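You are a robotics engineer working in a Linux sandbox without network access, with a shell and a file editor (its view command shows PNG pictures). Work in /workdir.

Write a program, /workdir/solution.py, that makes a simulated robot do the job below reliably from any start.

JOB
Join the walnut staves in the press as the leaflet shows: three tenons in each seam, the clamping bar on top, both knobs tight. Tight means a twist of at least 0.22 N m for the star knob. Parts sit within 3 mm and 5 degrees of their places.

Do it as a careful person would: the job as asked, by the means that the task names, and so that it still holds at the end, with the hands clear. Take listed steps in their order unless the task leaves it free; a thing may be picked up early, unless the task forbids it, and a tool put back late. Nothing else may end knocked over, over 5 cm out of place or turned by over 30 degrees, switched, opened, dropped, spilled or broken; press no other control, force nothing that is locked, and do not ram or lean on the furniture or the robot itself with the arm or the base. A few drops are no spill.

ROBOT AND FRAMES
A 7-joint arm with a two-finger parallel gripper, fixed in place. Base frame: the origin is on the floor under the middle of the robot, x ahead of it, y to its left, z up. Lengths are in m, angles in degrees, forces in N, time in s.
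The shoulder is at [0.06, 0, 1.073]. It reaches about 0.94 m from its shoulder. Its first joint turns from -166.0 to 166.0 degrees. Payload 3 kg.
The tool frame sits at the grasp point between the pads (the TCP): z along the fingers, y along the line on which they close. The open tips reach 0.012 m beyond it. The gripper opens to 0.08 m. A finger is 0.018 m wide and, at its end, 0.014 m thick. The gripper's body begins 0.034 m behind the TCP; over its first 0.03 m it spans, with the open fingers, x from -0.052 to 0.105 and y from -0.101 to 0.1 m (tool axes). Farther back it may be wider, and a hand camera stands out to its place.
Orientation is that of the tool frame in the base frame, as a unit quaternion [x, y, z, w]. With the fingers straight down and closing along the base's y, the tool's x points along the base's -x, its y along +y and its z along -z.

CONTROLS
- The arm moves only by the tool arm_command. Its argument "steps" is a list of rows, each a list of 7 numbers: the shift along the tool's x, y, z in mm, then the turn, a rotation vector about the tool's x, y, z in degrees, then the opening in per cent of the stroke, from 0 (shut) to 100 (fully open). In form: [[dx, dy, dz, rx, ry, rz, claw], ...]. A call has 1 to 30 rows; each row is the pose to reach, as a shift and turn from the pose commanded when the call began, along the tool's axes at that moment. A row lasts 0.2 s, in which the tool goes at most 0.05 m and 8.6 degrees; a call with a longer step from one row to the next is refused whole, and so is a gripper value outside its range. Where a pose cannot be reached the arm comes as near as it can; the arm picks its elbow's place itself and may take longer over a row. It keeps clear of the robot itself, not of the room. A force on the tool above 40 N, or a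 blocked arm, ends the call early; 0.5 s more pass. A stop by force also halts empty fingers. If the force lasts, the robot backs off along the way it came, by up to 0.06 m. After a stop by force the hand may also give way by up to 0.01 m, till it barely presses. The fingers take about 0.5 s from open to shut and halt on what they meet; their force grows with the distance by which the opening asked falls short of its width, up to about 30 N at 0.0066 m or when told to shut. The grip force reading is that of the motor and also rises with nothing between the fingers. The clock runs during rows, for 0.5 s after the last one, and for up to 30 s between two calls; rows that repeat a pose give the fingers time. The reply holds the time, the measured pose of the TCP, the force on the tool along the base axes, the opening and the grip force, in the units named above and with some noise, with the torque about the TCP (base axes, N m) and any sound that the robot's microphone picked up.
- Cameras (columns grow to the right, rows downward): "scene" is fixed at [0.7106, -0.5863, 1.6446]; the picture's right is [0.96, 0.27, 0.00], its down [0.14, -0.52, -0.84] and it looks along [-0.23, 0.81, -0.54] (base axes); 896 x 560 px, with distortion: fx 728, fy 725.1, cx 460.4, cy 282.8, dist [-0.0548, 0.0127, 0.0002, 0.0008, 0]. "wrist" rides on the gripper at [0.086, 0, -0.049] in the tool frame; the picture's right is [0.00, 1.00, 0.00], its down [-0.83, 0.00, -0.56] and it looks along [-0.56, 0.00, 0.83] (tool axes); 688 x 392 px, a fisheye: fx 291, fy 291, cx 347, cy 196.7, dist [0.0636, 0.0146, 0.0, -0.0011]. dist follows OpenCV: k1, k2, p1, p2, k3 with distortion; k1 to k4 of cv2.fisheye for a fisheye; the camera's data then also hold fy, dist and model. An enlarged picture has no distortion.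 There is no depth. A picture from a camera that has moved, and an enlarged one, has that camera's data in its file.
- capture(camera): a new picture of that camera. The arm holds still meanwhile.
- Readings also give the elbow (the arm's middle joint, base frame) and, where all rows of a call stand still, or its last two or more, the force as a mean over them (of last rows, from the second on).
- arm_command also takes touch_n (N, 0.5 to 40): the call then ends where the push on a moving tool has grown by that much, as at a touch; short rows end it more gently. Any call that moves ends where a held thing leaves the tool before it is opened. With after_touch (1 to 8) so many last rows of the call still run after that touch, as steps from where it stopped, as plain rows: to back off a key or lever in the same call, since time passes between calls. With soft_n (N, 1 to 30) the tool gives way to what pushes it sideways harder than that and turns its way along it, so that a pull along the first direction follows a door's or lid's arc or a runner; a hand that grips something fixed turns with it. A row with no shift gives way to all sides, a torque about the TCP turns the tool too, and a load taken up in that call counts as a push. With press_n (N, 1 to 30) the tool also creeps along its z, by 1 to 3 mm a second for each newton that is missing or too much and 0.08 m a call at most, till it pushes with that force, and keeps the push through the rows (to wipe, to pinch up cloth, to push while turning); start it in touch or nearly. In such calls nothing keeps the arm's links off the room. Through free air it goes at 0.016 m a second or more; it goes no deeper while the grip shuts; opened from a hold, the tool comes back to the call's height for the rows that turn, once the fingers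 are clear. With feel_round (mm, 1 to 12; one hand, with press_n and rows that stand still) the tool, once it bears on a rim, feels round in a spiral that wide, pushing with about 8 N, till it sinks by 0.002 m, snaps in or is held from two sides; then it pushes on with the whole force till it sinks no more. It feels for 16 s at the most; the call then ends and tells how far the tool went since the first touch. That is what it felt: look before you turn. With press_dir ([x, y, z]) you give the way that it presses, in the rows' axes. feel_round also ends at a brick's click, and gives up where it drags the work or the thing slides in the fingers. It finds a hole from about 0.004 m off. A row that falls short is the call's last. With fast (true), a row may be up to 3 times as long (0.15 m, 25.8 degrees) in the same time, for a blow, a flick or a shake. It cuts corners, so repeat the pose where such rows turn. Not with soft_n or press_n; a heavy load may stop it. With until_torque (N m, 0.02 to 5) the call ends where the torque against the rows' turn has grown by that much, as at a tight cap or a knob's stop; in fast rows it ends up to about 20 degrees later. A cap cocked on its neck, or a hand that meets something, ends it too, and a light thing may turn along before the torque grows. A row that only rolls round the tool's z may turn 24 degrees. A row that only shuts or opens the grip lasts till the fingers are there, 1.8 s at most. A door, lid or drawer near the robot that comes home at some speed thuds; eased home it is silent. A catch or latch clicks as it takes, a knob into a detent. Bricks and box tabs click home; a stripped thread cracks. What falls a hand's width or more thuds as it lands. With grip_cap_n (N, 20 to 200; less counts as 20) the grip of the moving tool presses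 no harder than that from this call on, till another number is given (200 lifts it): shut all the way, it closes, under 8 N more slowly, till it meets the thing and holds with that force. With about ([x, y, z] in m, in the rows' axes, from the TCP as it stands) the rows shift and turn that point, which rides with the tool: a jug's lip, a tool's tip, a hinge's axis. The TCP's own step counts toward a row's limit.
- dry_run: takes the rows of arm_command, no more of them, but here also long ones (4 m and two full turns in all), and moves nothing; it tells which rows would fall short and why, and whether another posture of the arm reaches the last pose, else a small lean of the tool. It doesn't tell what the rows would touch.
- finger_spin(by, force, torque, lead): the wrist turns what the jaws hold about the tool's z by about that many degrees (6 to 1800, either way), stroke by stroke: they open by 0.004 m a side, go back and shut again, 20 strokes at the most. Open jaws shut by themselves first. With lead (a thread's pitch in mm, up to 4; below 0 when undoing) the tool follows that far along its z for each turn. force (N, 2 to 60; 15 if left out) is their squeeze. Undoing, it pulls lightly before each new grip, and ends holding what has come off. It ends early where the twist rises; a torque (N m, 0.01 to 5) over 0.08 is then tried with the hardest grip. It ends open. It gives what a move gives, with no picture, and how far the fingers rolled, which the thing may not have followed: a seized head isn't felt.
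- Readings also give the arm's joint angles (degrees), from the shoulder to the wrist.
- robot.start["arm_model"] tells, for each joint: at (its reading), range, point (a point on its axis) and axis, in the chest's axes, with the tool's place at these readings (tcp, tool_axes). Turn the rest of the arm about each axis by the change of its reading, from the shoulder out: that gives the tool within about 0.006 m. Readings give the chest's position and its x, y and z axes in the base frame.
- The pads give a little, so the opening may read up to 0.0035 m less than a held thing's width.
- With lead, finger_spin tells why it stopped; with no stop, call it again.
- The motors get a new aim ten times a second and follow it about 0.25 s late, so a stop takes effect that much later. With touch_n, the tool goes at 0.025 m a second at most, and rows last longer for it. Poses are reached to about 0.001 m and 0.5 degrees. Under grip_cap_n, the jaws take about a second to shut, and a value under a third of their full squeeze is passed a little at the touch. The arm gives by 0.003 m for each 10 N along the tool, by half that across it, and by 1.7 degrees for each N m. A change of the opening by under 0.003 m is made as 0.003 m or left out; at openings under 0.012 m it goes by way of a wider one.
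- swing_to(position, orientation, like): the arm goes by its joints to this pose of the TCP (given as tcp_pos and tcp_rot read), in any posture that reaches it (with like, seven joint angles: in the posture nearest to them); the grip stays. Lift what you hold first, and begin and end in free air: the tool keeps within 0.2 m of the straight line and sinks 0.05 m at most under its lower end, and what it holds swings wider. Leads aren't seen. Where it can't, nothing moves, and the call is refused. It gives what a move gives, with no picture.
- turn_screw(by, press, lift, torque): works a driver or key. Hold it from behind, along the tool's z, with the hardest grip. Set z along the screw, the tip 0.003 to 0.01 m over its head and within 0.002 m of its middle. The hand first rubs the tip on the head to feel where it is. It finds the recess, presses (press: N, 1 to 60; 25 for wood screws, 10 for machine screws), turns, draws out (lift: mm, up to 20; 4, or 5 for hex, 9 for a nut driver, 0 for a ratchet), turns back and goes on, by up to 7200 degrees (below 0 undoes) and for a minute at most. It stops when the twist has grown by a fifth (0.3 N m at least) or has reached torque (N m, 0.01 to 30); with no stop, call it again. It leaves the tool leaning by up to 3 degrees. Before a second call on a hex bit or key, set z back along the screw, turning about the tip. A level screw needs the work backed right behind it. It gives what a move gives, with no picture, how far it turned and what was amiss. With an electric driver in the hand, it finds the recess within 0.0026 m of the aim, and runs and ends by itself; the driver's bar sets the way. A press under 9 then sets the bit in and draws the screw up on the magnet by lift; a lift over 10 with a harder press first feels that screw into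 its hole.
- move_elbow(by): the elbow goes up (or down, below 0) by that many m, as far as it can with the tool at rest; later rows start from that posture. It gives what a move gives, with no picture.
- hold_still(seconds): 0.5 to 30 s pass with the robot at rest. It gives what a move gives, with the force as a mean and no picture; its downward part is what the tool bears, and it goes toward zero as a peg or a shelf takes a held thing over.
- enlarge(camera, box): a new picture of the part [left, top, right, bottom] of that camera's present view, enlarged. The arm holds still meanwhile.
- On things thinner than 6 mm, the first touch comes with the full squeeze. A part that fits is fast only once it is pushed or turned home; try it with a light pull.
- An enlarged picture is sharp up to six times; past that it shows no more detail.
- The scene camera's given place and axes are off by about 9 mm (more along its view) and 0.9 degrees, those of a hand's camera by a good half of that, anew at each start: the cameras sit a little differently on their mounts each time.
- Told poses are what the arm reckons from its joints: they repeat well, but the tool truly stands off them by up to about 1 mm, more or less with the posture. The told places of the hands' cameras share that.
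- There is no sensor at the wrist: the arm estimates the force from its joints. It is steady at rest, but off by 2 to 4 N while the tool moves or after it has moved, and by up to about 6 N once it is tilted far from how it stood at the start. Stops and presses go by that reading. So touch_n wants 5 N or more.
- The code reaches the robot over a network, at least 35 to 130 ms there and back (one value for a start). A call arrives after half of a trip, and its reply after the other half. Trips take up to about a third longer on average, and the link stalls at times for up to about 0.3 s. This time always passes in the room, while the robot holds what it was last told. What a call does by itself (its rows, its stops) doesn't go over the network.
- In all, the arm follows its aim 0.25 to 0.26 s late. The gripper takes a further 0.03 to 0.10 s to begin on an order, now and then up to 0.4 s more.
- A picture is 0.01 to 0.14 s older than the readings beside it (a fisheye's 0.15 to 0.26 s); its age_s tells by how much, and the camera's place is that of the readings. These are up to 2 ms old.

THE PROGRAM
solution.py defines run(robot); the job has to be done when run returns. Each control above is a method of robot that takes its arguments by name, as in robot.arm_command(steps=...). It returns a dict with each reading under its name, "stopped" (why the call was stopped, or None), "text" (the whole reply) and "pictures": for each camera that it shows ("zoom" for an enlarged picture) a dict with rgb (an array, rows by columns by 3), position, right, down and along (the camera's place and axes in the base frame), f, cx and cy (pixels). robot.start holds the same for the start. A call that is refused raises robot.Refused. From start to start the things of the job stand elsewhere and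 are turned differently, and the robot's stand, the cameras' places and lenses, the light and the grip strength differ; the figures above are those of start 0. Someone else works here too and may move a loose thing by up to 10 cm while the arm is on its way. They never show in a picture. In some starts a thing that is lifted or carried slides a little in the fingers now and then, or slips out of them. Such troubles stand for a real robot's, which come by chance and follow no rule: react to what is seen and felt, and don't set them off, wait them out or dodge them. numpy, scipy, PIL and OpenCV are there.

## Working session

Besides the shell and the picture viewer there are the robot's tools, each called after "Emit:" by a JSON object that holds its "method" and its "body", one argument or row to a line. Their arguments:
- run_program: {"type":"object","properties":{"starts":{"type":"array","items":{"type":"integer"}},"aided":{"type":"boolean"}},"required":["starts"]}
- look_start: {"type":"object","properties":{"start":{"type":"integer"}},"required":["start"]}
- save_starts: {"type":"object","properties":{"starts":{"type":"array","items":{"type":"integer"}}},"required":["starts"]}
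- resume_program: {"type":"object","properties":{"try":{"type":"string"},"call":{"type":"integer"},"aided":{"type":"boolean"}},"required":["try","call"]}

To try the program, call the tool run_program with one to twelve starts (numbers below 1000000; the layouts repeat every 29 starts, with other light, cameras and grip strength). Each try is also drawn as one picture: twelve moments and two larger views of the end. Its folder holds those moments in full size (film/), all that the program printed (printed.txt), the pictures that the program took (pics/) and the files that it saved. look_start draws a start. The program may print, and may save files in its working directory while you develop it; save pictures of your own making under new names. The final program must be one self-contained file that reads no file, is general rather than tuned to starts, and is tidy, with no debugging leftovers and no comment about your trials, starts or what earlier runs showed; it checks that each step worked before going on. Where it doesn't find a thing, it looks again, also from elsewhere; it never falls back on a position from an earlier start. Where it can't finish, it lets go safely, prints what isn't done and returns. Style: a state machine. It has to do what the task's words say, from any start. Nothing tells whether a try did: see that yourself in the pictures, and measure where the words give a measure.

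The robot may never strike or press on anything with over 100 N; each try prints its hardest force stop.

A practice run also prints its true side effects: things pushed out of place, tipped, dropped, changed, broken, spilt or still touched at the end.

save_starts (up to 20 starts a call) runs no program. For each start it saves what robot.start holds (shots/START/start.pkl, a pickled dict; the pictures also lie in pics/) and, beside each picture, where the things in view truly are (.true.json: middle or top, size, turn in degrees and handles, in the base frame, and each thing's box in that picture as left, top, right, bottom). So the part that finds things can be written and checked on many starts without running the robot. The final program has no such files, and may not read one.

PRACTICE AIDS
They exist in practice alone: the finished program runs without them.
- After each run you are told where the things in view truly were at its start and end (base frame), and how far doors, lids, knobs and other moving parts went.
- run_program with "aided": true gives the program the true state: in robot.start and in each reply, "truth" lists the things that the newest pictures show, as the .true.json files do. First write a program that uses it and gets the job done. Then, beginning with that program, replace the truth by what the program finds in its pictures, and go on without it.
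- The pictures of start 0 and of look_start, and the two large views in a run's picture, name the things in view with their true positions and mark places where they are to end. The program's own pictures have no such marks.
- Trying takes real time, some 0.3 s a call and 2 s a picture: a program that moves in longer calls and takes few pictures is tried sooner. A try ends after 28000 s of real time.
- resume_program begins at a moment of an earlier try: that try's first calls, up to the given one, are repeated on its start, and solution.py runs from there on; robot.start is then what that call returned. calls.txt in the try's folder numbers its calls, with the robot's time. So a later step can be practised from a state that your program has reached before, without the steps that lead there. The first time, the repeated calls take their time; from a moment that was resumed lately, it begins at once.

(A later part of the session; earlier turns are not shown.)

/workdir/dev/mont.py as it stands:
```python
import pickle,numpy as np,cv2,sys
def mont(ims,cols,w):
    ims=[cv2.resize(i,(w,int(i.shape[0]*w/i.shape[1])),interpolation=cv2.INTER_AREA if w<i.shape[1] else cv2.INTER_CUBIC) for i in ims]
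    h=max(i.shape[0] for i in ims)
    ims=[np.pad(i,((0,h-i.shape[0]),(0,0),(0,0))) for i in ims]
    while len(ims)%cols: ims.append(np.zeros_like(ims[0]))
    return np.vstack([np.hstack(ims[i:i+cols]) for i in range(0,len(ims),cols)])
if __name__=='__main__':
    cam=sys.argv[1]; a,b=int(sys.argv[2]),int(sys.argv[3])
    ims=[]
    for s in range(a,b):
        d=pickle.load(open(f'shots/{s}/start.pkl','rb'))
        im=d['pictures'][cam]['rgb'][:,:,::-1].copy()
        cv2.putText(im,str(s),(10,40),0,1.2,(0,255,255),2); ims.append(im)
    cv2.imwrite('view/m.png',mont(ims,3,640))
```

```bash
cd /workdir; cat src/20_shapes.py src/30_vision.py; cat dev/dbg.py dev/rec.py
```

```text
# ---------------------------------------------------------------- the parts' shapes


class Shape:
    """Edge samples of a part, in its own frame, and boxes that stand for its bulk."""

    def __init__(self):
        self.point, self.tangent, self.face_a, self.face_b = (np.zeros((0, 3)) for _ in range(4))
        self.round, self.weight, self.tag = np.zeros(0), np.zeros(0), np.zeros(0, "U12")
        self.solids = np.zeros((0, 2, 3))

    @property
    def radius(self):
        return float(np.linalg.norm(self.point, axis=1).max())

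    def bulk(self):
        """Boxes that enclose the part."""
        return np.array([[self.point.min(axis=0), self.point.max(axis=0)]])

    def add(self, point, tangent, face_a, face_b, weight=1.0, tag="", round_by=0.0):
        fields = dict(point=point, tangent=tangent, face_a=face_a, face_b=face_b, weight=weight, tag=tag, round=round_by)
        for name, value in fields.items():
            old = getattr(self, name)
            setattr(self, name, np.concatenate([old, np.broadcast_to(value, (len(point), *old.shape[1:]))]))

    def line(self, start, end, face_a, face_b, spacing, **how):
        """An edge between two faces, given by their normals."""
        start, end = np.array(start, float), np.array(end, float)
        count = max(2, int(np.linalg.norm(end - start) / spacing + 0.37))
        share = (np.arange(count) + 1.0) / (count + 1)
        self.add(start + share[:, None] * (end - start), unit(end - start), face_a, face_b, **how)

    def loop(self, outline, z, face, wall=None, **how):
        """A closed curve of (x, y) points at a height, between a face (None: an upright one) and a chamfer.

        wall is 1 for a chamfer that faces up, -1 for one that faces down, and None at a hole's rim.
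        """
        points = np.column_stack([outline, np.full(len(outline), z)])
        tangent = unit(np.roll(points, -1, axis=0) - np.roll(points, 1, axis=0))
        outward = np.cross(tangent, UP)
        self.add(points, tangent, outward if face is None else face, face if wall is None else unit(outward + wall * UP), **how)

    def column(self, x, y, low, high, radius, spacing, outward=(0, 0, 0), **how):
        """The two outlines of an upright cylinder, or of the half of it that faces outward."""
        for side in (1, -1):
            self.line((x, y, low), (x, y, high), outward, outward, spacing, round_by=side * radius, **how)

    def solid(self, low, high, inset=0.3 * MM):
        box = np.array([np.minimum(low, high) + inset, np.maximum(low, high) - inset])
        self.solids = np.concatenate([self.solids, box[None]])

    def box(self, low, high, spacing, foot=1.0, bevel=0.0, **how):
        """A box's twelve edges; foot weighs the four lowest ones."""
        corners, axes = np.array([low, high], float), np.eye(3)
        weight = how.pop("weight", 1.0)
        for a, b, c in ((0, 1, 2), (1, 2, 0), (2, 0, 1)):
            for i, j in itertools.product((0, 1), repeat=2):
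                ends = corners.copy()
                ends[:, b], ends[:, c] = corners[i, b], corners[j, c]
                face_a, face_b = axes[b] * (2 * i - 1), axes[c] * (2 * j - 1)
                lowest = face_a[2] + face_b[2] < 0
                if foot or not lowest:
                    self.line(*(ends - bevel * (face_a + face_b)), face_a, face_b, spacing,
                              weight=weight * (foot if lowest else 1), **how)
        self.solid(low, high, 0.3 * MM + bevel)

    def beam(self, length, width, height, **how):
        """A long box below the origin. Only its ends tell where it lies along its length, so they count for more."""
        self.box((-length / 2, -width / 2, -height), (length / 2, width / 2, 0), 4 * MM, foot=0.5, **how)
        ends = np.abs(self.tangent[:, 0]) < 0.5
        self.tag[ends] = "end"
        self.weight[ends] *= 3

    def facing(self, eye):
        """The samples that face an eye, and where they are."""
        sight = unit(eye - self.point)
        sideways = unit(np.cross(self.tangent, sight)) * np.sign(self.round)[:, None]
        sharp = np.maximum(np.sum(self.face_a * sight, axis=1), np.sum(self.face_b * sight, axis=1)) > 0.08
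        index = np.flatnonzero(np.where(self.round == 0, sharp, np.sum(sideways * self.face_a, axis=1) >= 0))
        return index, (self.point + sideways * np.abs(self.round)[:, None])[index]


def circle(radius, count, x=0.0, y=0.0):
    angle = np.arange(count) * 2 * np.pi / count
    return np.column_stack([x + radius * np.cos(angle), y + radius * np.sin(angle)])


def stadium(length, width, count, x=0.0, y=0.0):
    """An oblong with round ends, along x; count points to each end and side."""
    half, radius = (length - width) / 2, width / 2
    angle = (np.arange(count) + 0.5) * np.pi / count - np.pi / 2
    end = np.column_stack([half + radius * np.cos(angle), radius * np.sin(angle)])
    side = np.column_stack([half - 2 * half * (np.arange(count) + 0.5) / count, np.full(count, radius)])
    return np.vstack([end, side, -end, -side]) + [x, y]


# ---------------------------------------------------------------- pictures and edge fitting

PIXEL_MIDDLE = 0.5
CONTRAST_AXES = np.array([[0.33, 0.34, 0.33], [2.0, -2.0, 0.0], [0.6, 0.6, -1.2]], np.float32)
EDGE_CONTRAST = 0.035
SAMPLE_SHARE = 0.2


class Lens:
    """A camera's projection, as told in a picture's data."""

    def __init__(self, picture):
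        self.focal = np.array([picture["f"], picture.get("fy", picture["f"])], float)
        self.centre = np.array([picture["cx"], picture["cy"]], float)
        self.model = picture.get("model")
        self.dist = picture.get("dist")
        self.size = np.array(picture["rgb"].shape[1::-1], float)

    def project(self, points):
        """Pixels of points in the camera's frame; what is behind the camera lands far outside."""
        depth = points[..., 2:]
        flat = points[..., :2] / np.maximum(depth, 1e-4)
        radius = np.maximum(np.linalg.norm(flat, axis=-1, keepdims=True), 1e-9)
        if self.model == "fisheye":
            angle = np.arctan(radius)
            flat = flat / radius * angle * np.polyval([*self.dist[3::-1], 1], angle ** 2)
        elif self.model == "radial":
            flat = flat * np.polyval([self.dist[1], self.dist[0], 1], np.minimum(radius, 1.2) ** 2)
        return np.where(depth > 0.005, flat * self.focal + self.centre - PIXEL_MIDDLE, -1e4)

    def inside(self, pixels, margin=0.0):
        return np.all((pixels >= margin) & (pixels <= self.size - 1 - margin), axis=-1)


class Mount:
    """How a camera truly sits, relative to its told place. The wrist camera's told place is in_tool."""

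    def __init__(self, spread, in_tool=None):
        self.error = np.eye(4)
        self.spread = np.array(spread, float)
        self.in_tool = in_tool


def told_pose(picture):
    pose = shift(*picture["position"])
    pose[:3, :3] = Rotation.from_matrix(np.column_stack([picture[k] for k in ("right", "down", "along")])).as_matrix()
    return pose


class View:
    """A picture, with the pose of its camera, and the hand and the arm (as balls) that hide part of it."""

    def __init__(self, picture, mount, tool, opening, balls):
        self.rgb = picture["rgb"]
        self.lens = Lens(picture)
        self.mount, self.opening, self.balls = mount, opening, balls
        self.on_wrist = mount.in_tool is not None
        self.told, self.tool = told_pose(picture), tool.copy()
        if self.on_wrist:
            self.tool[:3, :3] = self.told[:3, :3] @ mount.in_tool[:3, :3].T
            self.told = self.tool @ mount.in_tool
        self.slack = np.eye(4)
        self.blurred = {}

    @property
    def pose(self):
        return self.told @ self.slack @ self.mount.error

    def pixels(self, points):
        return self.lens.project(apply(inverse(self.pose), points))

    def tool_in_camera(self):
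        return inverse(self.mount.in_tool @ self.mount.error) if self.on_wrist else inverse(self.pose) @ self.tool

    def in_camera(self, body):
        """The body's pose in the camera's frame."""
        return (self.tool_in_camera() if body.held else inverse(self.pose)) @ body.pose

    def sees(self, points, bodies=()):
        """Which points of the base frame are in the picture and not hidden."""
        points = apply(inverse(self.pose), points)
        seen = self.lens.inside(self.lens.project(points), 2)
        seen[seen] = ~self.hidden(points[seen], bodies)
        return seen

    def contrast_image(self, blur):
        """Brightness and two colour differences, all as logarithms, so that light and cast matter little."""
        if blur not in self.blurred:
            smooth = cv2.GaussianBlur(self.rgb.astype(np.float32), (0, 0), blur)
            self.blurred[blur] = cv2.transform(np.log(smooth + 40), CONTRAST_AXES)
        return self.blurred[blur]

    def hidden(self, points, bodies):
        """Which points, given in the camera's frame, lie behind one of the bodies or the robot."""
        blocks = [(self.in_camera(body), body.shape.solids) for body in bodies]
        blocks.append((self.tool_in_camera(), hand_blocks(self.opening)))
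        if self.on_wrist:
            return behind_blocks(np.zeros(3), points, blocks)
        centres, radii = apply(inverse(self.pose), self.balls[:, :3]), self.balls[:, 3]
        along = np.clip(unit(points) @ centres.T, 0, np.linalg.norm(points, axis=1)[:, None])
        behind_arm = np.any(np.linalg.norm(along[..., None] * unit(points)[:, None] - centres, axis=2) < radii, axis=1)
        return behind_arm | behind_blocks(np.zeros(3), points, [*blocks, (self.tool_in_camera(), HAND_EXTRAS)])


def behind_blocks(eye, points, blocks):
    """Which points an eye cannot see for the blocks: pairs of a pose and boxes in its frame."""
    hidden = np.zeros(len(points), bool)
    for pose, solids in blocks:
        back = inverse(pose)
        hidden |= segments_hit(apply(back, eye), apply(back, points), solids)
    return hidden


def segments_hit(origin, ends, solids):
    """Which of the lines from the origin to the ends pass through one of the boxes (low, high)."""
    way = ends - origin
    rate = 1 / np.where(np.abs(way) < 1e-9, 1e-9, way).T
    enter, leave = 0.0, 1.0
    for axis in range(3):
        first, second = (np.outer(solids[:, side, axis] - origin[axis], rate[axis]) for side in (0, 1))
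        enter, leave = np.maximum(enter, np.minimum(first, second)), np.minimum(leave, np.maximum(first, second))
    return np.any(enter < leave, axis=0)


def sample(image, pixels):
    """Bilinear samples of an image at an array of pixels with two leading axes."""
    return cv2.remap(image, np.clip(pixels, -1e4, 1e4).astype(np.float32), None, cv2.INTER_LINEAR,
                     borderMode=cv2.BORDER_REPLICATE)


class Body:
    """A shape at a pose: in the base frame or, while it is held, in the tool frame."""

    def __init__(self, shape, pose, held=False):
        self.shape, self.pose, self.held = shape, pose, held


class EdgeScan:
    """The contrast across every visible edge sample of a body in one undistorted view."""

    STEPS = 16

    def __init__(self, view, body, others, reach):
        self.view, self.body = view, body
        pose = view.in_camera(body)
        self.index, local = body.shape.facing(inverse(pose)[:3, 3])
        points = apply(pose, local)
        pixels = view.lens.project(points)
        ahead = view.lens.project(points + 1e-4 * body.shape.tangent[self.index] @ pose[:3, :3].T) - pixels
        scale = view.lens.focal[0] / np.maximum(points[:, 2], 0.005)
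        keep = view.lens.inside(pixels, 4) & (np.linalg.norm(ahead, axis=1) > 0.2e-4 * scale)
        keep[keep] = ~view.hidden(points[keep], [body, *others])
        self.index, self.count = self.index[keep], int(keep.sum())
        if not self.count:
            return
        local, points, pixels, along, self.scale = local[keep], points[keep], pixels[keep], unit(ahead[keep]), scale[keep]
        across = along[:, ::-1] * [1, -1]
        self.weight = body.shape.weight[self.index]
        self.step = np.clip(reach * self.scale / self.STEPS, 0.5, 6.0)
        self.measure(pixels, along, across)
        slope = np.column_stack([across, -np.sum(across * points[:, :2], axis=1) / points[:, 2]]) * self.scale[:, None]
        in_body = slope @ pose[:3, :3]
        self.by_body = np.hstack([in_body, np.radians(np.cross(local, in_body))])
        self.by_camera = -np.hstack([slope, np.radians(np.cross(points, slope))])

    def measure(self, pixels, along, across):
        step = float(np.median(self.step))
        image = self.view.contrast_image(0.7 if step < 1 else 1.2 if step < 2.2 else 2.4)
        offsets = np.arange(-self.STEPS - 2, self.STEPS + 3) * self.step[:, None]
        line = pixels[:, None] + offsets[..., None] * across[:, None]
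        stride = max(1.2, step) * along[:, None]
        profile = sum(sample(image, line + k * stride) for k in (-1, 0, 1)) / 3
        change = np.linalg.norm(profile[:, 2:] - profile[:, :-2], axis=2)
        if step < 1:
            change *= (1 / step) ** 0.5
        self.change = change
        middle = change[:, 1:-1]
        self.peak = (middle >= change[:, :-2]) & (middle > change[:, 2:])
        self.strength = middle ** 2 / (middle ** 2 + EDGE_CONTRAST ** 2)

    def response(self, moves):
        """How well the edges match after each of the given twists of the body."""
        ridge = cv2.GaussianBlur(np.where(self.peak, self.strength, 0).astype(np.float32), (5, 1), 1.0)
        column = np.rint(self.by_body @ moves.T / self.step[:, None]).astype(int) + self.STEPS
        found = np.take_along_axis(ridge, np.clip(column, 0, 2 * self.STEPS), axis=1)
        return self.weight @ np.where((column >= 0) & (column <= 2 * self.STEPS), found, 0)

    def nearest(self, expected, width):
        """The offset (pixels) and strength of the likeliest edge near the expected offsets."""
        offsets = np.arange(-self.STEPS, self.STEPS + 1) * self.step[:, None]
        merit = self.peak * self.strength * np.exp(-0.5 * ((offsets - expected[:, None]) / width[:, None]) ** 2)
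        rows, best = np.arange(self.count), np.argmax(merit, axis=1)
        before, here, after = (self.change[rows, best + k] for k in (0, 1, 2))
        fine = np.clip(0.5 * (before - after) / np.minimum(before - 2 * here + after, -1e-9), -0.5, 0.5)
        return offsets[rows, best] + fine * self.step, self.strength[rows, best] * (merit[rows, best] > 1e-6)

    def noise(self):
        return np.hypot(np.maximum(0.6, 0.5 * self.step), 0.08 * MM * self.scale)

    def matched(self, tolerance):
        """Which samples have a clear edge within the tolerance (or a pixel)."""
        width = np.maximum(1.0, tolerance * self.scale)
        offset, strength = self.nearest(np.zeros(self.count), width)
        return (np.abs(offset) < width) & (strength > 0.3)


def scan_all(bodies, views, others, reach):
    scans = [EdgeScan(view, body, [b for b in (*bodies, *others) if b is not body], reach)
             for view in views for body in bodies]
    return [scan for scan in scans if scan.count]


def search(body, views, spread, others=()):
    """Moves the body to where its edges match best within about twice the spread (a twist)."""
    spread = np.array(spread, float)
    reach = 2.2 * (spread[:3].max() + math.radians(spread[3:].max()) * body.shape.radius)
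    scans = scan_all([body], views, others, reach)
    if not scans:
        return
    dice = np.random.default_rng(0)
    seeds = np.zeros((1, 6))
    for size, count in ((1.0, 2400), (0.3, 900), (0.1, 600), (0.04, 300)):
        moves = np.vstack([seeds, seeds[dice.integers(len(seeds), size=count)] + dice.normal(size=(count, 6)) * spread * size])
        merit = sum(scan.response(moves) for scan in scans)
        merit = merit * (1 - 0.01 * np.sum((moves / np.maximum(spread, 1e-9)) ** 2, axis=1))
        seeds = moves[np.argsort(-merit)[:max(1, int(30 * size))]]
    body.pose = body.pose @ from_twist(seeds[0])


def refine(priors, views, others=(), reaches=(2 * MM, 1 * MM, 0.6 * MM), mount=None, slack=None):
    """Least-squares fit of bodies to the edges in the views.

    priors maps each body to (expected pose, spread). With a mount, that is fitted too; with a slack
    (a spread), so is each view's own error.
    """
    bodies = list(priors)
    unknowns = [(body, "pose", *priors[body]) for body in bodies]
    if mount:
        unknowns.append((mount, "error", np.eye(4), mount.spread))
    if slack is not None:
        unknowns += [(view, "slack", np.eye(4), slack) for view in views]
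    place = {id(owner): slice(6 * k, 6 * k + 6) for k, (owner, *_) in enumerate(unknowns)}
    stiffness = np.concatenate([np.array(spread, float) for *_, spread in unknowns]) ** -2.0
    for reach in reaches:
        scans = scan_all(bodies, views, others, reach)
        slopes = []
        for scan in scans:
            slope = np.zeros((scan.count, len(stiffness)))
            slope[:, place[id(scan.body)]] = scan.by_body
            for owner in (scan.view.mount, None if scan.body.held and scan.view.on_wrist else scan.view):
                if id(owner) in place:
                    slope[:, place[id(owner)]] = scan.by_camera
            slopes.append(slope)
        off = np.concatenate([twist_of(inverse(expected) @ getattr(owner, name)) for owner, name, expected, _ in unknowns])
        move = np.zeros(len(stiffness))
        for share in (0.5, 0.35, 0.25, 0.15, 0.1):
            normal, pull = np.diag(stiffness), -stiffness * off
            for scan, slope in zip(scans, slopes):
                noise = scan.noise()
                width = np.maximum(share * reach * scan.scale, 1.5 * noise)
                offset, strength = scan.nearest(slope @ move, width)
                weight = SAMPLE_SHARE * scan.weight * strength / noise ** 2 / (1 + ((offset - slope @ move) / width) ** 2) ** 2
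                normal = normal + slope.T @ (weight[:, None] * slope)
                pull = pull + slope.T @ (weight * offset)
            move = np.linalg.solve(normal, pull)
        for owner, name, *_ in unknowns:
            setattr(owner, name, getattr(owner, name) @ from_twist(move[place[id(owner)]]))


def agreement(body, views, others=(), tag=None, tolerance=0.35 * MM):
    """The share of the body's visible edge samples (of one tag, if given) that the views confirm, and their number."""
    good = total = count = 0
    for scan in scan_all([body], views, others, 1.5 * MM):
        weight = scan.weight * (True if tag is None else body.shape.tag[scan.index] == tag)
        good, total, count = good + weight @ scan.matched(tolerance), total + weight.sum(), count + np.count_nonzero(weight)
    return good / max(total, 1e-9), count


def lock_on(view, body, spread):
    """Gives the view the slack with which the body appears where the picture shows it."""
    seen = Body(body.shape, body.pose.copy())
    search(seen, [view], spread)
    refine({seen: (seen.pose.copy(), [10 * MM] * 3 + [0.7, 0.7, 2.0])}, [view], reaches=(3 * MM, 1.5 * MM))
    view.slack = inverse(view.told) @ body.pose @ inverse(seen.pose) @ view.pose @ inverse(view.mount.error)
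import numpy as np, cv2, pickle, sys
sys.path.insert(0,'/workdir/dev')
import sol
from sol import *
from mont import mont
np.set_printoptions(precision=3,suppress=True,linewidth=170)
def overlay(view,bodies,others=(),up=1):
    im=view.rgb[:,:,::-1].copy()
    if up!=1: im=cv2.resize(im,None,fx=up,fy=up,interpolation=cv2.INTER_CUBIC)
    for b in bodies:
        oth=[o for o in (*bodies,*others) if o is not b]
        if view.lens.model:
            pose=view.in_camera(b); i,loc=b.shape.facing(inverse(pose)[:3,3]); px=view.lens.project(apply(pose,loc)); ok=np.ones(len(px),bool)
        else:
            s=EdgeScan(view,b,oth,1.5*MM)
            if not s.count: continue
            pose=view.in_camera(b); i,loc=b.shape.facing(inverse(pose)[:3,3])
            px=view.lens.project(apply(pose,loc[np.isin(i,s.index)])); ok=s.matched(0.35*MM)
        for p,o in zip(px,ok):
            if abs(p).max()<5000: cv2.circle(im,tuple(int(v) for v in np.rint(((p+.5)*up-.5)*16)),24,(0,255,0) if o else (255,0,255),-1,cv2.LINE_AA,4)
    return im
def mm(t): t=np.array(t,float).copy(); t[:3]*=1000; return t
def ortho(view,frame,z,xr,yr,res):
    xs=np.arange(xr[0],xr[1],res)+res/2; ys=np.arange(yr[1],yr[0],-res)-res/2
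    X,Y=np.meshgrid(xs,ys); P=apply(frame,np.stack([X,Y,0*X],-1)); P[...,2]=z
    px=view.pixels(P); im=sample(view.rgb,px)[:,:,::-1].copy(); im[~view.lens.inside(px)]=0
    return im
def grid(im,xr,yr,res,step):
    for k in range(int(np.ceil(xr[0]/step)),int(xr[1]/step)+1):
        c=int((k*step-xr[0])/res); im[::4,min(c,im.shape[1]-1)]=(255,255,0); cv2.putText(im,f'{k*step*1000:.0f}',(c+1,10),0,0.35,(255,255,0))
    for k in range(int(np.ceil(yr[0]/step)),int(yr[1]/step)+1):
        c=int((yr[1]-k*step)/res); im[min(c,im.shape[0]-1),::4]=(255,255,0); cv2.putText(im,f'{k*step*1000:.0f}',(1,c-1),0,0.35,(255,255,0))
    return im
import pickle,glob,os,time,numpy as np,cv2,traceback
class Recorder:
    def __init__(s,robot):
        s._r=robot; s.Refused=robot.Refused; s.start=robot.start; s.calls=[]; s.t0=time.time(); s.tr=0
    def __getattr__(s,name):
        def f(**kw):
            t=time.time()
            try: r=getattr(s._r,name)(**kw)
            except s._r.Refused as e:
                s.calls.append((name,kw,('refused',str(e)))); raise
            s.tr+=time.time()-t
            c=dict(r); c['pictures']={k:{a:b for a,b in p.items() if a!='rgb'} for k,p in r.get('pictures',{}).items()}
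            s.calls.append((name,kw,c)); return r
        return f
    def save(s):
        pickle.dump((s.start,s.calls),open('rec.pkl','wb'))
        print(f'real {time.time()-s.t0:.0f}s, of that in calls {s.tr:.0f}s, {len(s.calls)} calls')
class End(BaseException): pass
class Replayer:
    class Refused(Exception): pass
    def __init__(s,folder,stop=None):
        s.folder=folder; s.start,s.calls=pickle.load(open(folder+'/rec.pkl','rb')); s.i=0; s.stop=stop
        s.files=[f for f in sorted(glob.glob(folder+'/pics/*.png'),key=lambda f:int(os.path.basename(f).split('_')[0])) if not os.path.basename(f).startswith('000')]
        n=sum(len(c[2]['pictures']) for c in s.calls if isinstance(c[2],dict)); s.files=s.files[len(s.files)-n:]; s.k=0
    def next(s):
        name,kw,c=s.calls[s.i]; s.i+=1
        if isinstance(c,tuple): return name,kw,c
        c=dict(c); c['pictures']={k:dict(p) for k,p in c['pictures'].items()}
        for p in c['pictures'].values(): p['rgb']=cv2.imread(s.files[s.k])[:,:,::-1].copy(); s.k+=1
        return name,kw,c
    def __getattr__(s,name):
        def f(**kw):
            if s.i>=len(s.calls) or s.i==s.stop: raise End()
            if s.calls[s.i][0]!=name: print('replay diverges at',s.i,name,'recorded',s.calls[s.i][0]); raise End()
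            _,_,c=s.next()
            if isinstance(c,tuple): raise s.Refused(c[1])
            return c
        return f
def views_of(folder):
    """all views of a recording, with fresh mounts"""
    import sol
    r=Replayer(folder); arm=sol.Arm(r); eyes=sol.Eyes(r,arm); V=[]
    while r.i<len(r.calls):
        name,kw,c=r.next()
        if isinstance(c,tuple): continue
        if 'tcp_pos' in c: arm.note(c)
        if name=='enlarge':
            v=sol.View(c['pictures']['zoom'],eyes.mount[kw['camera']],arm.pose,arm.width,arm.chain.limbs(arm.joints)); v.call=r.i; V.append(v)
    return V,eyes,arm
def run_with(robot,fn):
    r=Recorder(robot)
    try: fn(r)
    except Exception: traceback.print_exc(file=__import__('sys').stdout)
    finally: r.save()
```

```bash
cd /workdir; ls runs; dev/lg 015_start17 0 60 | head -70; dev/lg 015_start17 | tail -75
```

```text
003_start1
004_start1
005_start1
006_start1
007_start3
008_start0
008_start19
008_start22
008_start3
008_start5
008_start9
009_start2
010_start2
011_start2
012_start2
013_start2
014_start2
015_start13
015_start17
016_start17
[0 0s] calibrate
[17 20s] mounts {'wrist': array([-3.4, -3.1, -11.5, -0.4, 0.4, 0.6]), 'scene': array([-4.3, 0.3, 3.3, -0.4, 0.1, 0.5])} True [460.454 475.31 757.972 0.001 0.01 -45.005]
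[17 20s] survey
[32 40s] leaflet [-325.4 165.1 -9.7 59.9 0.2 1.3]
[32 40s] stock stave with mortises [257.8 -32.9 36.6 -0.2 0 92.6] 0.87
[32 40s] stock last outer stave [-335.5 -24 36.8 0.1 0.1 89.2] 0.97
[32 40s] stock stave with mortises [-264.3 -55.2 37.2 0.2 0.2 90.1] 0.92
[32 40s] stock stave with mortises [-460.8 -66.5 36.2 0.2 0.2 73.6] 0.96
[32 40s] stock bar [-36.5 -122.7 4 0.2 -0.1 179.4] 0.93
[32 40s] stock knob [302.9 -226.7 5.1 0 0 -16.1] 0.36
[32 40s] stock knob [-111.9 -198.4 5.1 0 0 -25.1] 0.53
[32 40s] stock rack [383.7 -85.3 6.8 -0.1 -0.1 173.9] 0.88
[36 55s] ticks [0.77 0.72 0.67]
[41 64s] ticks [0.05 0.04 0.02]
[44 68s] ticks [0.85 0.76 0.75]
[49 78s] rack [384.2 -85.8 7 -0.1 -0.1 173.9] [(0.83), (0.85), (0.82), (0.83), (0.93), (0.87), (0.83), (0.9), (0.76)]
[49 78s] cpu 8s
[49 78s] choose
[49 78s] errand carry bar at [-36.5 -122.7 4 0.2 -0.1 179.4] o0 d7 p0 l0 open46 sw0/0 cost0.0 -> [-46.5 -140 4 0 0 179.4]
[49 78s] approach
[52 86s] confirm True [-38.5 -121.9 4.4 0.1 -0.1 179.3] 1.0
[52 86s] grasp
[53 92s] touch [0.3 0.1 -0.1 -0.2 -0.1 -0.1] F [0.3, 0.6, 1.8] w 0.046
[54 94s] lift
[56 95s] load [-0.88 -0.16 -1.67 -0.08 0.23 -0.03] [1 65] w 0.0318
[56 95s] carry
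[58 100s] set_down
[59 100s] load [-0.88 -0.15 -1.68 -0.08 0.25 -0.03] [1 66] w 0.0318
[60 103s] stop: stopped in row 14: the force on the tool changed by as much as was asked; the commanded pose now lies on the row's line, as far along as the tool got heard: None F [0.2, 0.5,
[60 103s] touch [0.2 -0.2 -2.8 -0.1 0 0] F [0.2, 0.5, 0.4] w 0.0318
[317 607s] errand seat bar at [-46.6 -140.2 4 0 0 179.4] o0 d7 p0 l0 open46 sw0/0 cost0.0 -> [0 0 246 0 0 180]
[317 607s] approach
[321 616s] confirm True [-47.6 -140.1 4.5 -0.1 0 179.5] 1.0
[321 616s] grasp
[322 623s] touch [0.3 0.3 0.1 0.1 0.2 -0.2] F [-0.7, 1.0, 0.9] w 0.0458
[323 624s] lift
[325 626s] load [-0.41 -0.11 -1.31 -0.24 0.18 -0.01] [1 64] w 0.0318
[325 626s] carry
[327 631s] aim
[328 631s] load [-0.41 -0.17 -1.21 -0.26 0.46 -0.05] [1 62] w 0.0318
[329 631s] ends [-2.53 -0.17 -1.2 -0.26 0.46 -0.05] [0.64 46]
[329 631s] seat
[331 636s] touch [0 0.1 -1.1 0 -0.2 -0.2] F [0.6, -0.3, 3.8] w 0.0318
[332 638s] press {} [0.1 -0.3 -1 -0.3 0.2 0.2] F [0.6, -0.6, 14.5] w 0.0318
[334 643s] check_seat
[335 643s] built [-3 0.4 245.5 0.6 0.2 -179.9] 1.0
[335 643s] choose
[335 643s] errand seat knob at [302.9 -226.7 5.1 0 0 -16.1] o0 d4 p0 l0 open51 sw0/0 cost0.0 -> [-174 0 276 0 0 90]
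[335 643s] approach
[339 652s] confirm True [305.4 -226.8 4.9 0 0 -20.6] 1.0
[339 652s] grasp
[340 656s] touch [0.2 -0.5 0.4 0.2 0 -0.2] F [0.2, 0.5, 1.2] w 0.0508
[341 657s] lift
[343 659s] load [-0.46 -0.26 0.3 0.42 -0.19 0.31] [0.97 162] w 0.0368
[343 659s] carry
[345 666s] aim
[347 668s] load [-0.53 -0.26 0.29 0.38 -0.03 0.28] [0.98 162] w 0.0368
[349 670s] load [-0.34 -0.24 0.41 0.44 -0.01 0.44] [0.99 162] w 0.0368
[349 670s] seat
[351 674s] stop: stopped in row 8: the force on the tool changed by as much as was asked; the commanded pose now lies on the row's line, as far along as the tool got heard: None F [0.1, 0.2,
[351 674s] touch [1.4 0.2 -2.9 -0.1 -0.3 -0.1] F [0.1, 0.2, 1.8] w 0.0368
[352 676s] press {} [1.4 -0.2 0.9 -0.1 0.2 0.1] F [2.4, 2.8, 6.6] w 0.0368
[352 676s] run_down
[353 676s] press {'rows': 2} [1.4 -0.2 0.9 -0.1 0.2 0.1] F [3.1, 4.0, 1.4] w 0.0368
[356 681s] stop: stopped in row 3: the force on the tool changed by as much as was asked; the commanded pose now lies on the row's line, as far along as the tool got heard: None F [-3.5, -2.
[356 681s] touch [0 0 6 0 0 -0.1] F [-3.5, -2.6, -1.4] w 0.0368
[383 725s] stop: stopped in row 5: the torque grew by the amount asked; the commanded pose is now the measured one heard: None F [0.3, -1.1, 1.1] w 0.0368 at [-172.4 0.3 267.8]
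[385 728s] check_knob
[386 728s] built [-173.3 0 272.3 0 0 62] 1.0
[386 728s] choose
[386 728s] errand seat knob at [-111.9 -198.4 5.1 0 0 -25.1] o0 d4 p0 l0 open51 sw0/0 cost0.0 -> [174 0 276 0 0 60]
[386 728s] approach
[389 734s] confirm True [-110.7 -198.6 4.7 0 0 -25.3] 1.0
[389 734s] grasp
[390 738s] touch [0.4 0.3 -0.2 -0.3 0.1 -0.2] F [-0.1, -0.1, 1.6] w 0.0508
[391 739s] lift
[393 741s] load [-0.37 -0.22 -0.5 0.18 -0.15 -0.23] [0.96 165] w 0.0372
[393 741s] carry
[397 750s] aim
[399 752s] load [-0.31 -0.2 -0.52 0.18 -0.18 -0.28] [0.99 165] w 0.0372
[401 754s] load [-0.42 -0.18 -0.56 0.26 -0.08 -0.24] [0.99 163] w 0.0372
[401 754s] seat
[403 758s] touch [0.7 -0.4 -2.3 0 0.5 0.2] F [2.2, 0.9, 4.8] w 0.0372
[404 760s] press {} [0.7 0.5 0.3 0 -0.5 -0.2] F [1.8, 0.4, 6.6] w 0.0372
[404 760s] run_down
[405 761s] press {'rows': 2} [0.7 0.5 0.3 -0.2 -0.5 -0.2] F [3.2, 1.4, 1.4] w 0.0372
[407 765s] stop: stopped in row 4: the torque grew by the amount asked; the commanded pose is now the measured one heard: None F [-1.2, -0.9, 2.1] w 0.0372 at [173.2 0.3 271.8]
[408 766s] stop: stopped in row 3: the force on the tool changed by as much as was asked; the commanded pose now lies on the row's line, as far along as the tool got heard: None F [-1.1, -1.
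[408 766s] touch [0 0 6 0 0 0] F [-1.1, -1.6, 0.8] w 0.0372
[428 795s] stop: stopped in row 6: the torque grew by the amount asked; the commanded pose is now the measured one heard: None F [-0.4, -0.5, 0.2] w 0.037 at [175.4 0 269.5]
[430 799s] check_knob
[431 799s] built [174.5 -0.1 273 0 0 -26.7] 1.0
[431 799s] choose
[431 799s] tighten
[434 801s] built [174.6 -0.1 273.4 0 0 33.3] 1.0
[435 805s] touch [-0.4 0.2 0.3 0.3 -0.2 0] F [1.8, -0.7, 1.9] w 0.051
[443 882s] built [-173.3 -0.1 272.2 0 0 122] 1.0
[444 887s] touch [0.4 -0.2 -0.5 0 0 -0.4] F [-1.0, -0.6, 0.9] w 0.0522
[449 960s] built [174.6 0 269.5 0 0 32.9] 1.0
[450 964s] touch [-0.5 -1 -0.3 0.1 0.2 0.1] F [1.9, -1.7, 1.9] w 0.052
[451 990s] stop: the twist at the wrist rose to the torque asked for heard: None F [1.5, -0.9, -0.4] w 0.057 at [174.6 0.7 265.1]
[457 1000s] built [-173.2 0.1 268.7 0 0 122.1] 1.0
[458 1004s] touch [0 0.1 -0.1 0.2 0.3 0] F [0.0, -1.0, 3.0] w 0.052
[459 1020s] stop: the twist at the wrist rose to the torque asked for heard: None F [-0.4, -0.2, 0.9] w 0.0564 at [-173.6 0.1 264.7]
[460 1021s] retire
```

```bash
cd /workdir; cat dev/exp3.py; cat runs/016_start17/printed.txt | cut -c1-250 | head -90; ls runs/016_start17
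```

```text
from devrun import *
def hook(job):
    arm=job.arm; knob=job.bench.built[-2]; R=G.robot
    def sweep(tag,steps):
        out=[]; y0=yaw_of(arm.pose)
        for a in steps:
            arm.command([turn(z=a)]*3); out.append((round(-wrap(yaw_of(arm.pose)-y0),1),-G.reply['moment'][2],round(arm.width*1000,1)))
        print(tag,' '.join(f'{a}:{m:.2f}/{w}' for a,m,w in out),G.reply.get('heard'))
    def angle():
        job.lookout.measure_knob(knob,job.bench.local(knob.pose)); print('knob yaw',round(yaw_of(knob.pose),1),'z',round(knob.pose[2,3]*1000,1))
    def down():
        tool,sw=job.planner.spin_grip(knob); arm.opening=KNOB_CLEAR; arm.move(raised(tool,0.055),rest=3); angle()
        tool,sw=job.planner.spin_grip(knob); arm.touch(raised(tool,0.03),tool)
    def up(): arm.opening=KNOB_CLEAR; arm.rest(2); arm.move(raised(arm.pose,0.055),rest=2)
    sweep('free',[2]*8+[-2]*8)
    down(); arm.set_opening(0,3); sweep('fwd',[1.5]*14); up()
    for tq in (0.4,0.6,0.9,1.4):
        down(); r=R.finger_spin(by=360,force=20,torque=tq,lead=1.25); arm.note(r); print(tq,r['fingers rolled'],r['strokes'],r['stopped'],r.get('heard'),r['time_s']); up()
    down(); arm.set_opening(0,3); sweep('back',[-1.5]*14); up(); angle()
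    raise SystemExit
free 2.0:0.31/52.4 3.7:0.40/52.4 6.1:0.31/52.4 7.9:0.35/52.4 10.2:0.31/52.4 12.2:0.32/52.4 14.0:0.52/52.4 15.9:0.32/52.4 14.0:0.37/52.4 12.2:0.45/52.4 10.0:0.44/52.4 8.4:0.32/52.4 5.9:0.32/52.4 4.2:0.28/52.4 2.1:0.28/52.4 0.4:0.21/52.4 None
knob yaw 72.5 z 1026.5
fwd 1.0:0.16/37.2 2.6:0.31/37.2 4.3:0.19/37.2 5.5:0.05/37.2 6.9:0.03/37.2 8.4:-0.36/37.2 9.8:-0.54/37.2 11.4:-0.50/37.2 12.9:-0.03/37.2 14.2:-0.40/37.4 15.7:-0.45/37.4 17.1:-0.60/37.6 18.6:-0.25/37.6 20.1:-0.48/37.6 None
knob yaw 56.3 z 1026.6
0.4 0.0 2 the twist at the wrist rose to the torque asked for None 1085.5
knob yaw 56.3 z 1026.5
0.6 59.0 4 the twist at the wrist rose to the torque asked for None 1118.5
knob yaw 54.5 z 1026.6
0.9 236.0 5 the force on the tool passed its limit at 44 N (the readings are from after the stop); the commanded pose is now the measured one None 1168.4
knob yaw 44.4 z 1026.5
1.4 40.0 1 the grip shut on nothing None 1196.6
knob yaw 104.0 z 1026.4
back -0.8:0.69/36.6 -2.0:0.95/36.8 -3.6:0.68/37.2 -4.8:0.80/37.4 -6.5:0.76/37.6 -7.7:1.03/37.8 -9.2:1.02/38.0 -10.7:0.91/38.2 -12.1:0.92/38.4 -13.4:0.88/38.8 -15.4:1.06/39.0 -16.8:1.16/39.2 -18.2:1.11/39.0 -19.9:0.87/39.2 None
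knob yaw 109.9 z 1026.4
stopped on purpose
real 253s, of that in calls 251s, 81 calls
sim time 1227.1
calls.txt
film
film.png
log.txt
ov
pics
printed.txt
rec.pkl
solution.py
```

```bash
cd /workdir; dev/lg 015_start17 50 335 'errand|ends|built|load|confirm' | grep -A6 -E "errand seat (first|inner|last|bar)" | cut -c1-150
```

```text
[62 107s] errand seat first outer stave at [-263.9 -54.8 36.7 0.2 0.3 90] o0 d16 p0 l0 open38 sw0/0 cost0.0 -> [0 0 56 0 0 0]
[68 124s] confirm True [-263.6 -54.1 37.3 0.2 0.3 90] 1.0
[72 133s] load [0.14 -0.12 -0.44 -0.13 -0.09 0.01] [1 92] w 0.0238
[75 141s] load [0.54 -0.09 -0.38 -0.05 -0.97 -0.23] [0.92 93] w 0.0238
[76 141s] ends [0.54 -0.09 -0.38 -0.05 -0.97 -0.23] [0.84 40]
[82 151s] built [-0.1 0.1 55 -0.1 0.1 0] 1.0
[82 151s] errand seat tenon at [430.6 -42.7 35.1 -0.1 -0.1 174.6] o0 d4 p0 l0 open22 sw0/0 cost0.0 -> [-100 0 75.2 0 0 0]
--
[142 265s] errand seat inner stave at [-460 -66.5 36.6 0.2 0.3 73.5] o0 d16 p0 l0 open38 sw0/0 cost0.0 -> [0 0 112 0 0 0]
[149 281s] confirm True [-459.4 -66.3 37.1 0.2 0.3 73.5] 1.0
[153 290s] load [0.07 -0.06 0.25 -0.31 0.07 0] [0.99 90] w 0.0238
[157 298s] load [-0.06 -0.07 0.16 -0.32 0.07 0.01] [1 90] w 0.0238
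[158 298s] ends [-0.06 -0.07 0.16 -0.32 0.07 0.01] [1 40]
[164 308s] built [0.3 0.8 111.1 0 0.1 -0.1] 1.0
[164 308s] errand seat tenon at [388.9 -37.6 35 -0.1 -0.1 174.7] o0 d4 p0 l0 open22 sw0/0 cost0.0 -> [-100 0 131.2 0 0 0]
--
[223 421s] errand seat inner stave at [257.6 -33.1 36.5 -0.1 0.1 92.7] o-18 d16 p0 l0 open38 sw0/0 cost0.5 -> [0 0 168 0 0 180]
[226 429s] confirm True [258.1 -32.9 37.3 0 0.1 92.6] 1.0
[230 438s] load [-0.26 0.15 -1.02 -0.44 0.21 -0.21] [1 111] w 0.0238
[235 448s] load [-0.21 0.15 -1.13 -0.74 0.28 -0.08] [1 111] w 0.0238
[236 448s] ends [-0.21 0.15 -1.13 -0.74 0.28 -0.08] [1 40]
[242 458s] built [0 1.1 167.1 0.1 0.1 179.8] 1.0
[242 458s] errand seat tenon at [347.2 -33.1 35 -0.1 -0.1 173.8] o0 d4 p0 l0 open22 sw0/0 cost0.0 -> [-100 0 187.2 0 0 0]
--
[297 565s] errand seat last outer stave at [-335.5 -24 36.8 0.1 0.1 89.2] o0 d16 p0 l0 open38 sw0/0 cost0.0 -> [0 0 224 0 0 0]
[303 580s] confirm True [-334.5 -24.5 36.7 0.1 0.1 89.1] 1.0
[307 589s] load [-0.55 -0.27 0.11 0.3 0.13 -0.14] [1 62] w 0.0238
[310 597s] load [-0.99 -0.32 -0.05 0.26 -0.09 0] [0.98 62] w 0.0238
[311 597s] ends [0.53 -0.32 -0.04 0.26 -0.09 0] [0.32 40]
[317 607s] built [-0.6 1.5 221.6 0 0.5 -0.1] 1.0
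[317 607s] errand seat bar at [-46.6 -140.2 4 0 0 179.4] o0 d7 p0 l0 open46 sw0/0 cost0.0 -> [0 0 246 0 0 180]
[321 616s] confirm True [-47.6 -140.1 4.5 -0.1 0 179.5] 1.0
[325 626s] load [-0.41 -0.11 -1.31 -0.24 0.18 -0.01] [1 64] w 0.0318
[328 631s] load [-0.41 -0.17 -1.21 -0.26 0.46 -0.05] [1 62] w 0.0318
[329 631s] ends [-2.53 -0.17 -1.2 -0.26 0.46 -0.05] [0.64 46]
[335 643s] built [-3 0.4 245.5 0.6 0.2 -179.9] 1.0
[335 643s] errand seat knob at [302.9 -226.7 5.1 0 0 -16.1] o0 d4 p0 l0 open51 sw0/0 cost0.0 -> [-174 0 276 0 0 90]
```

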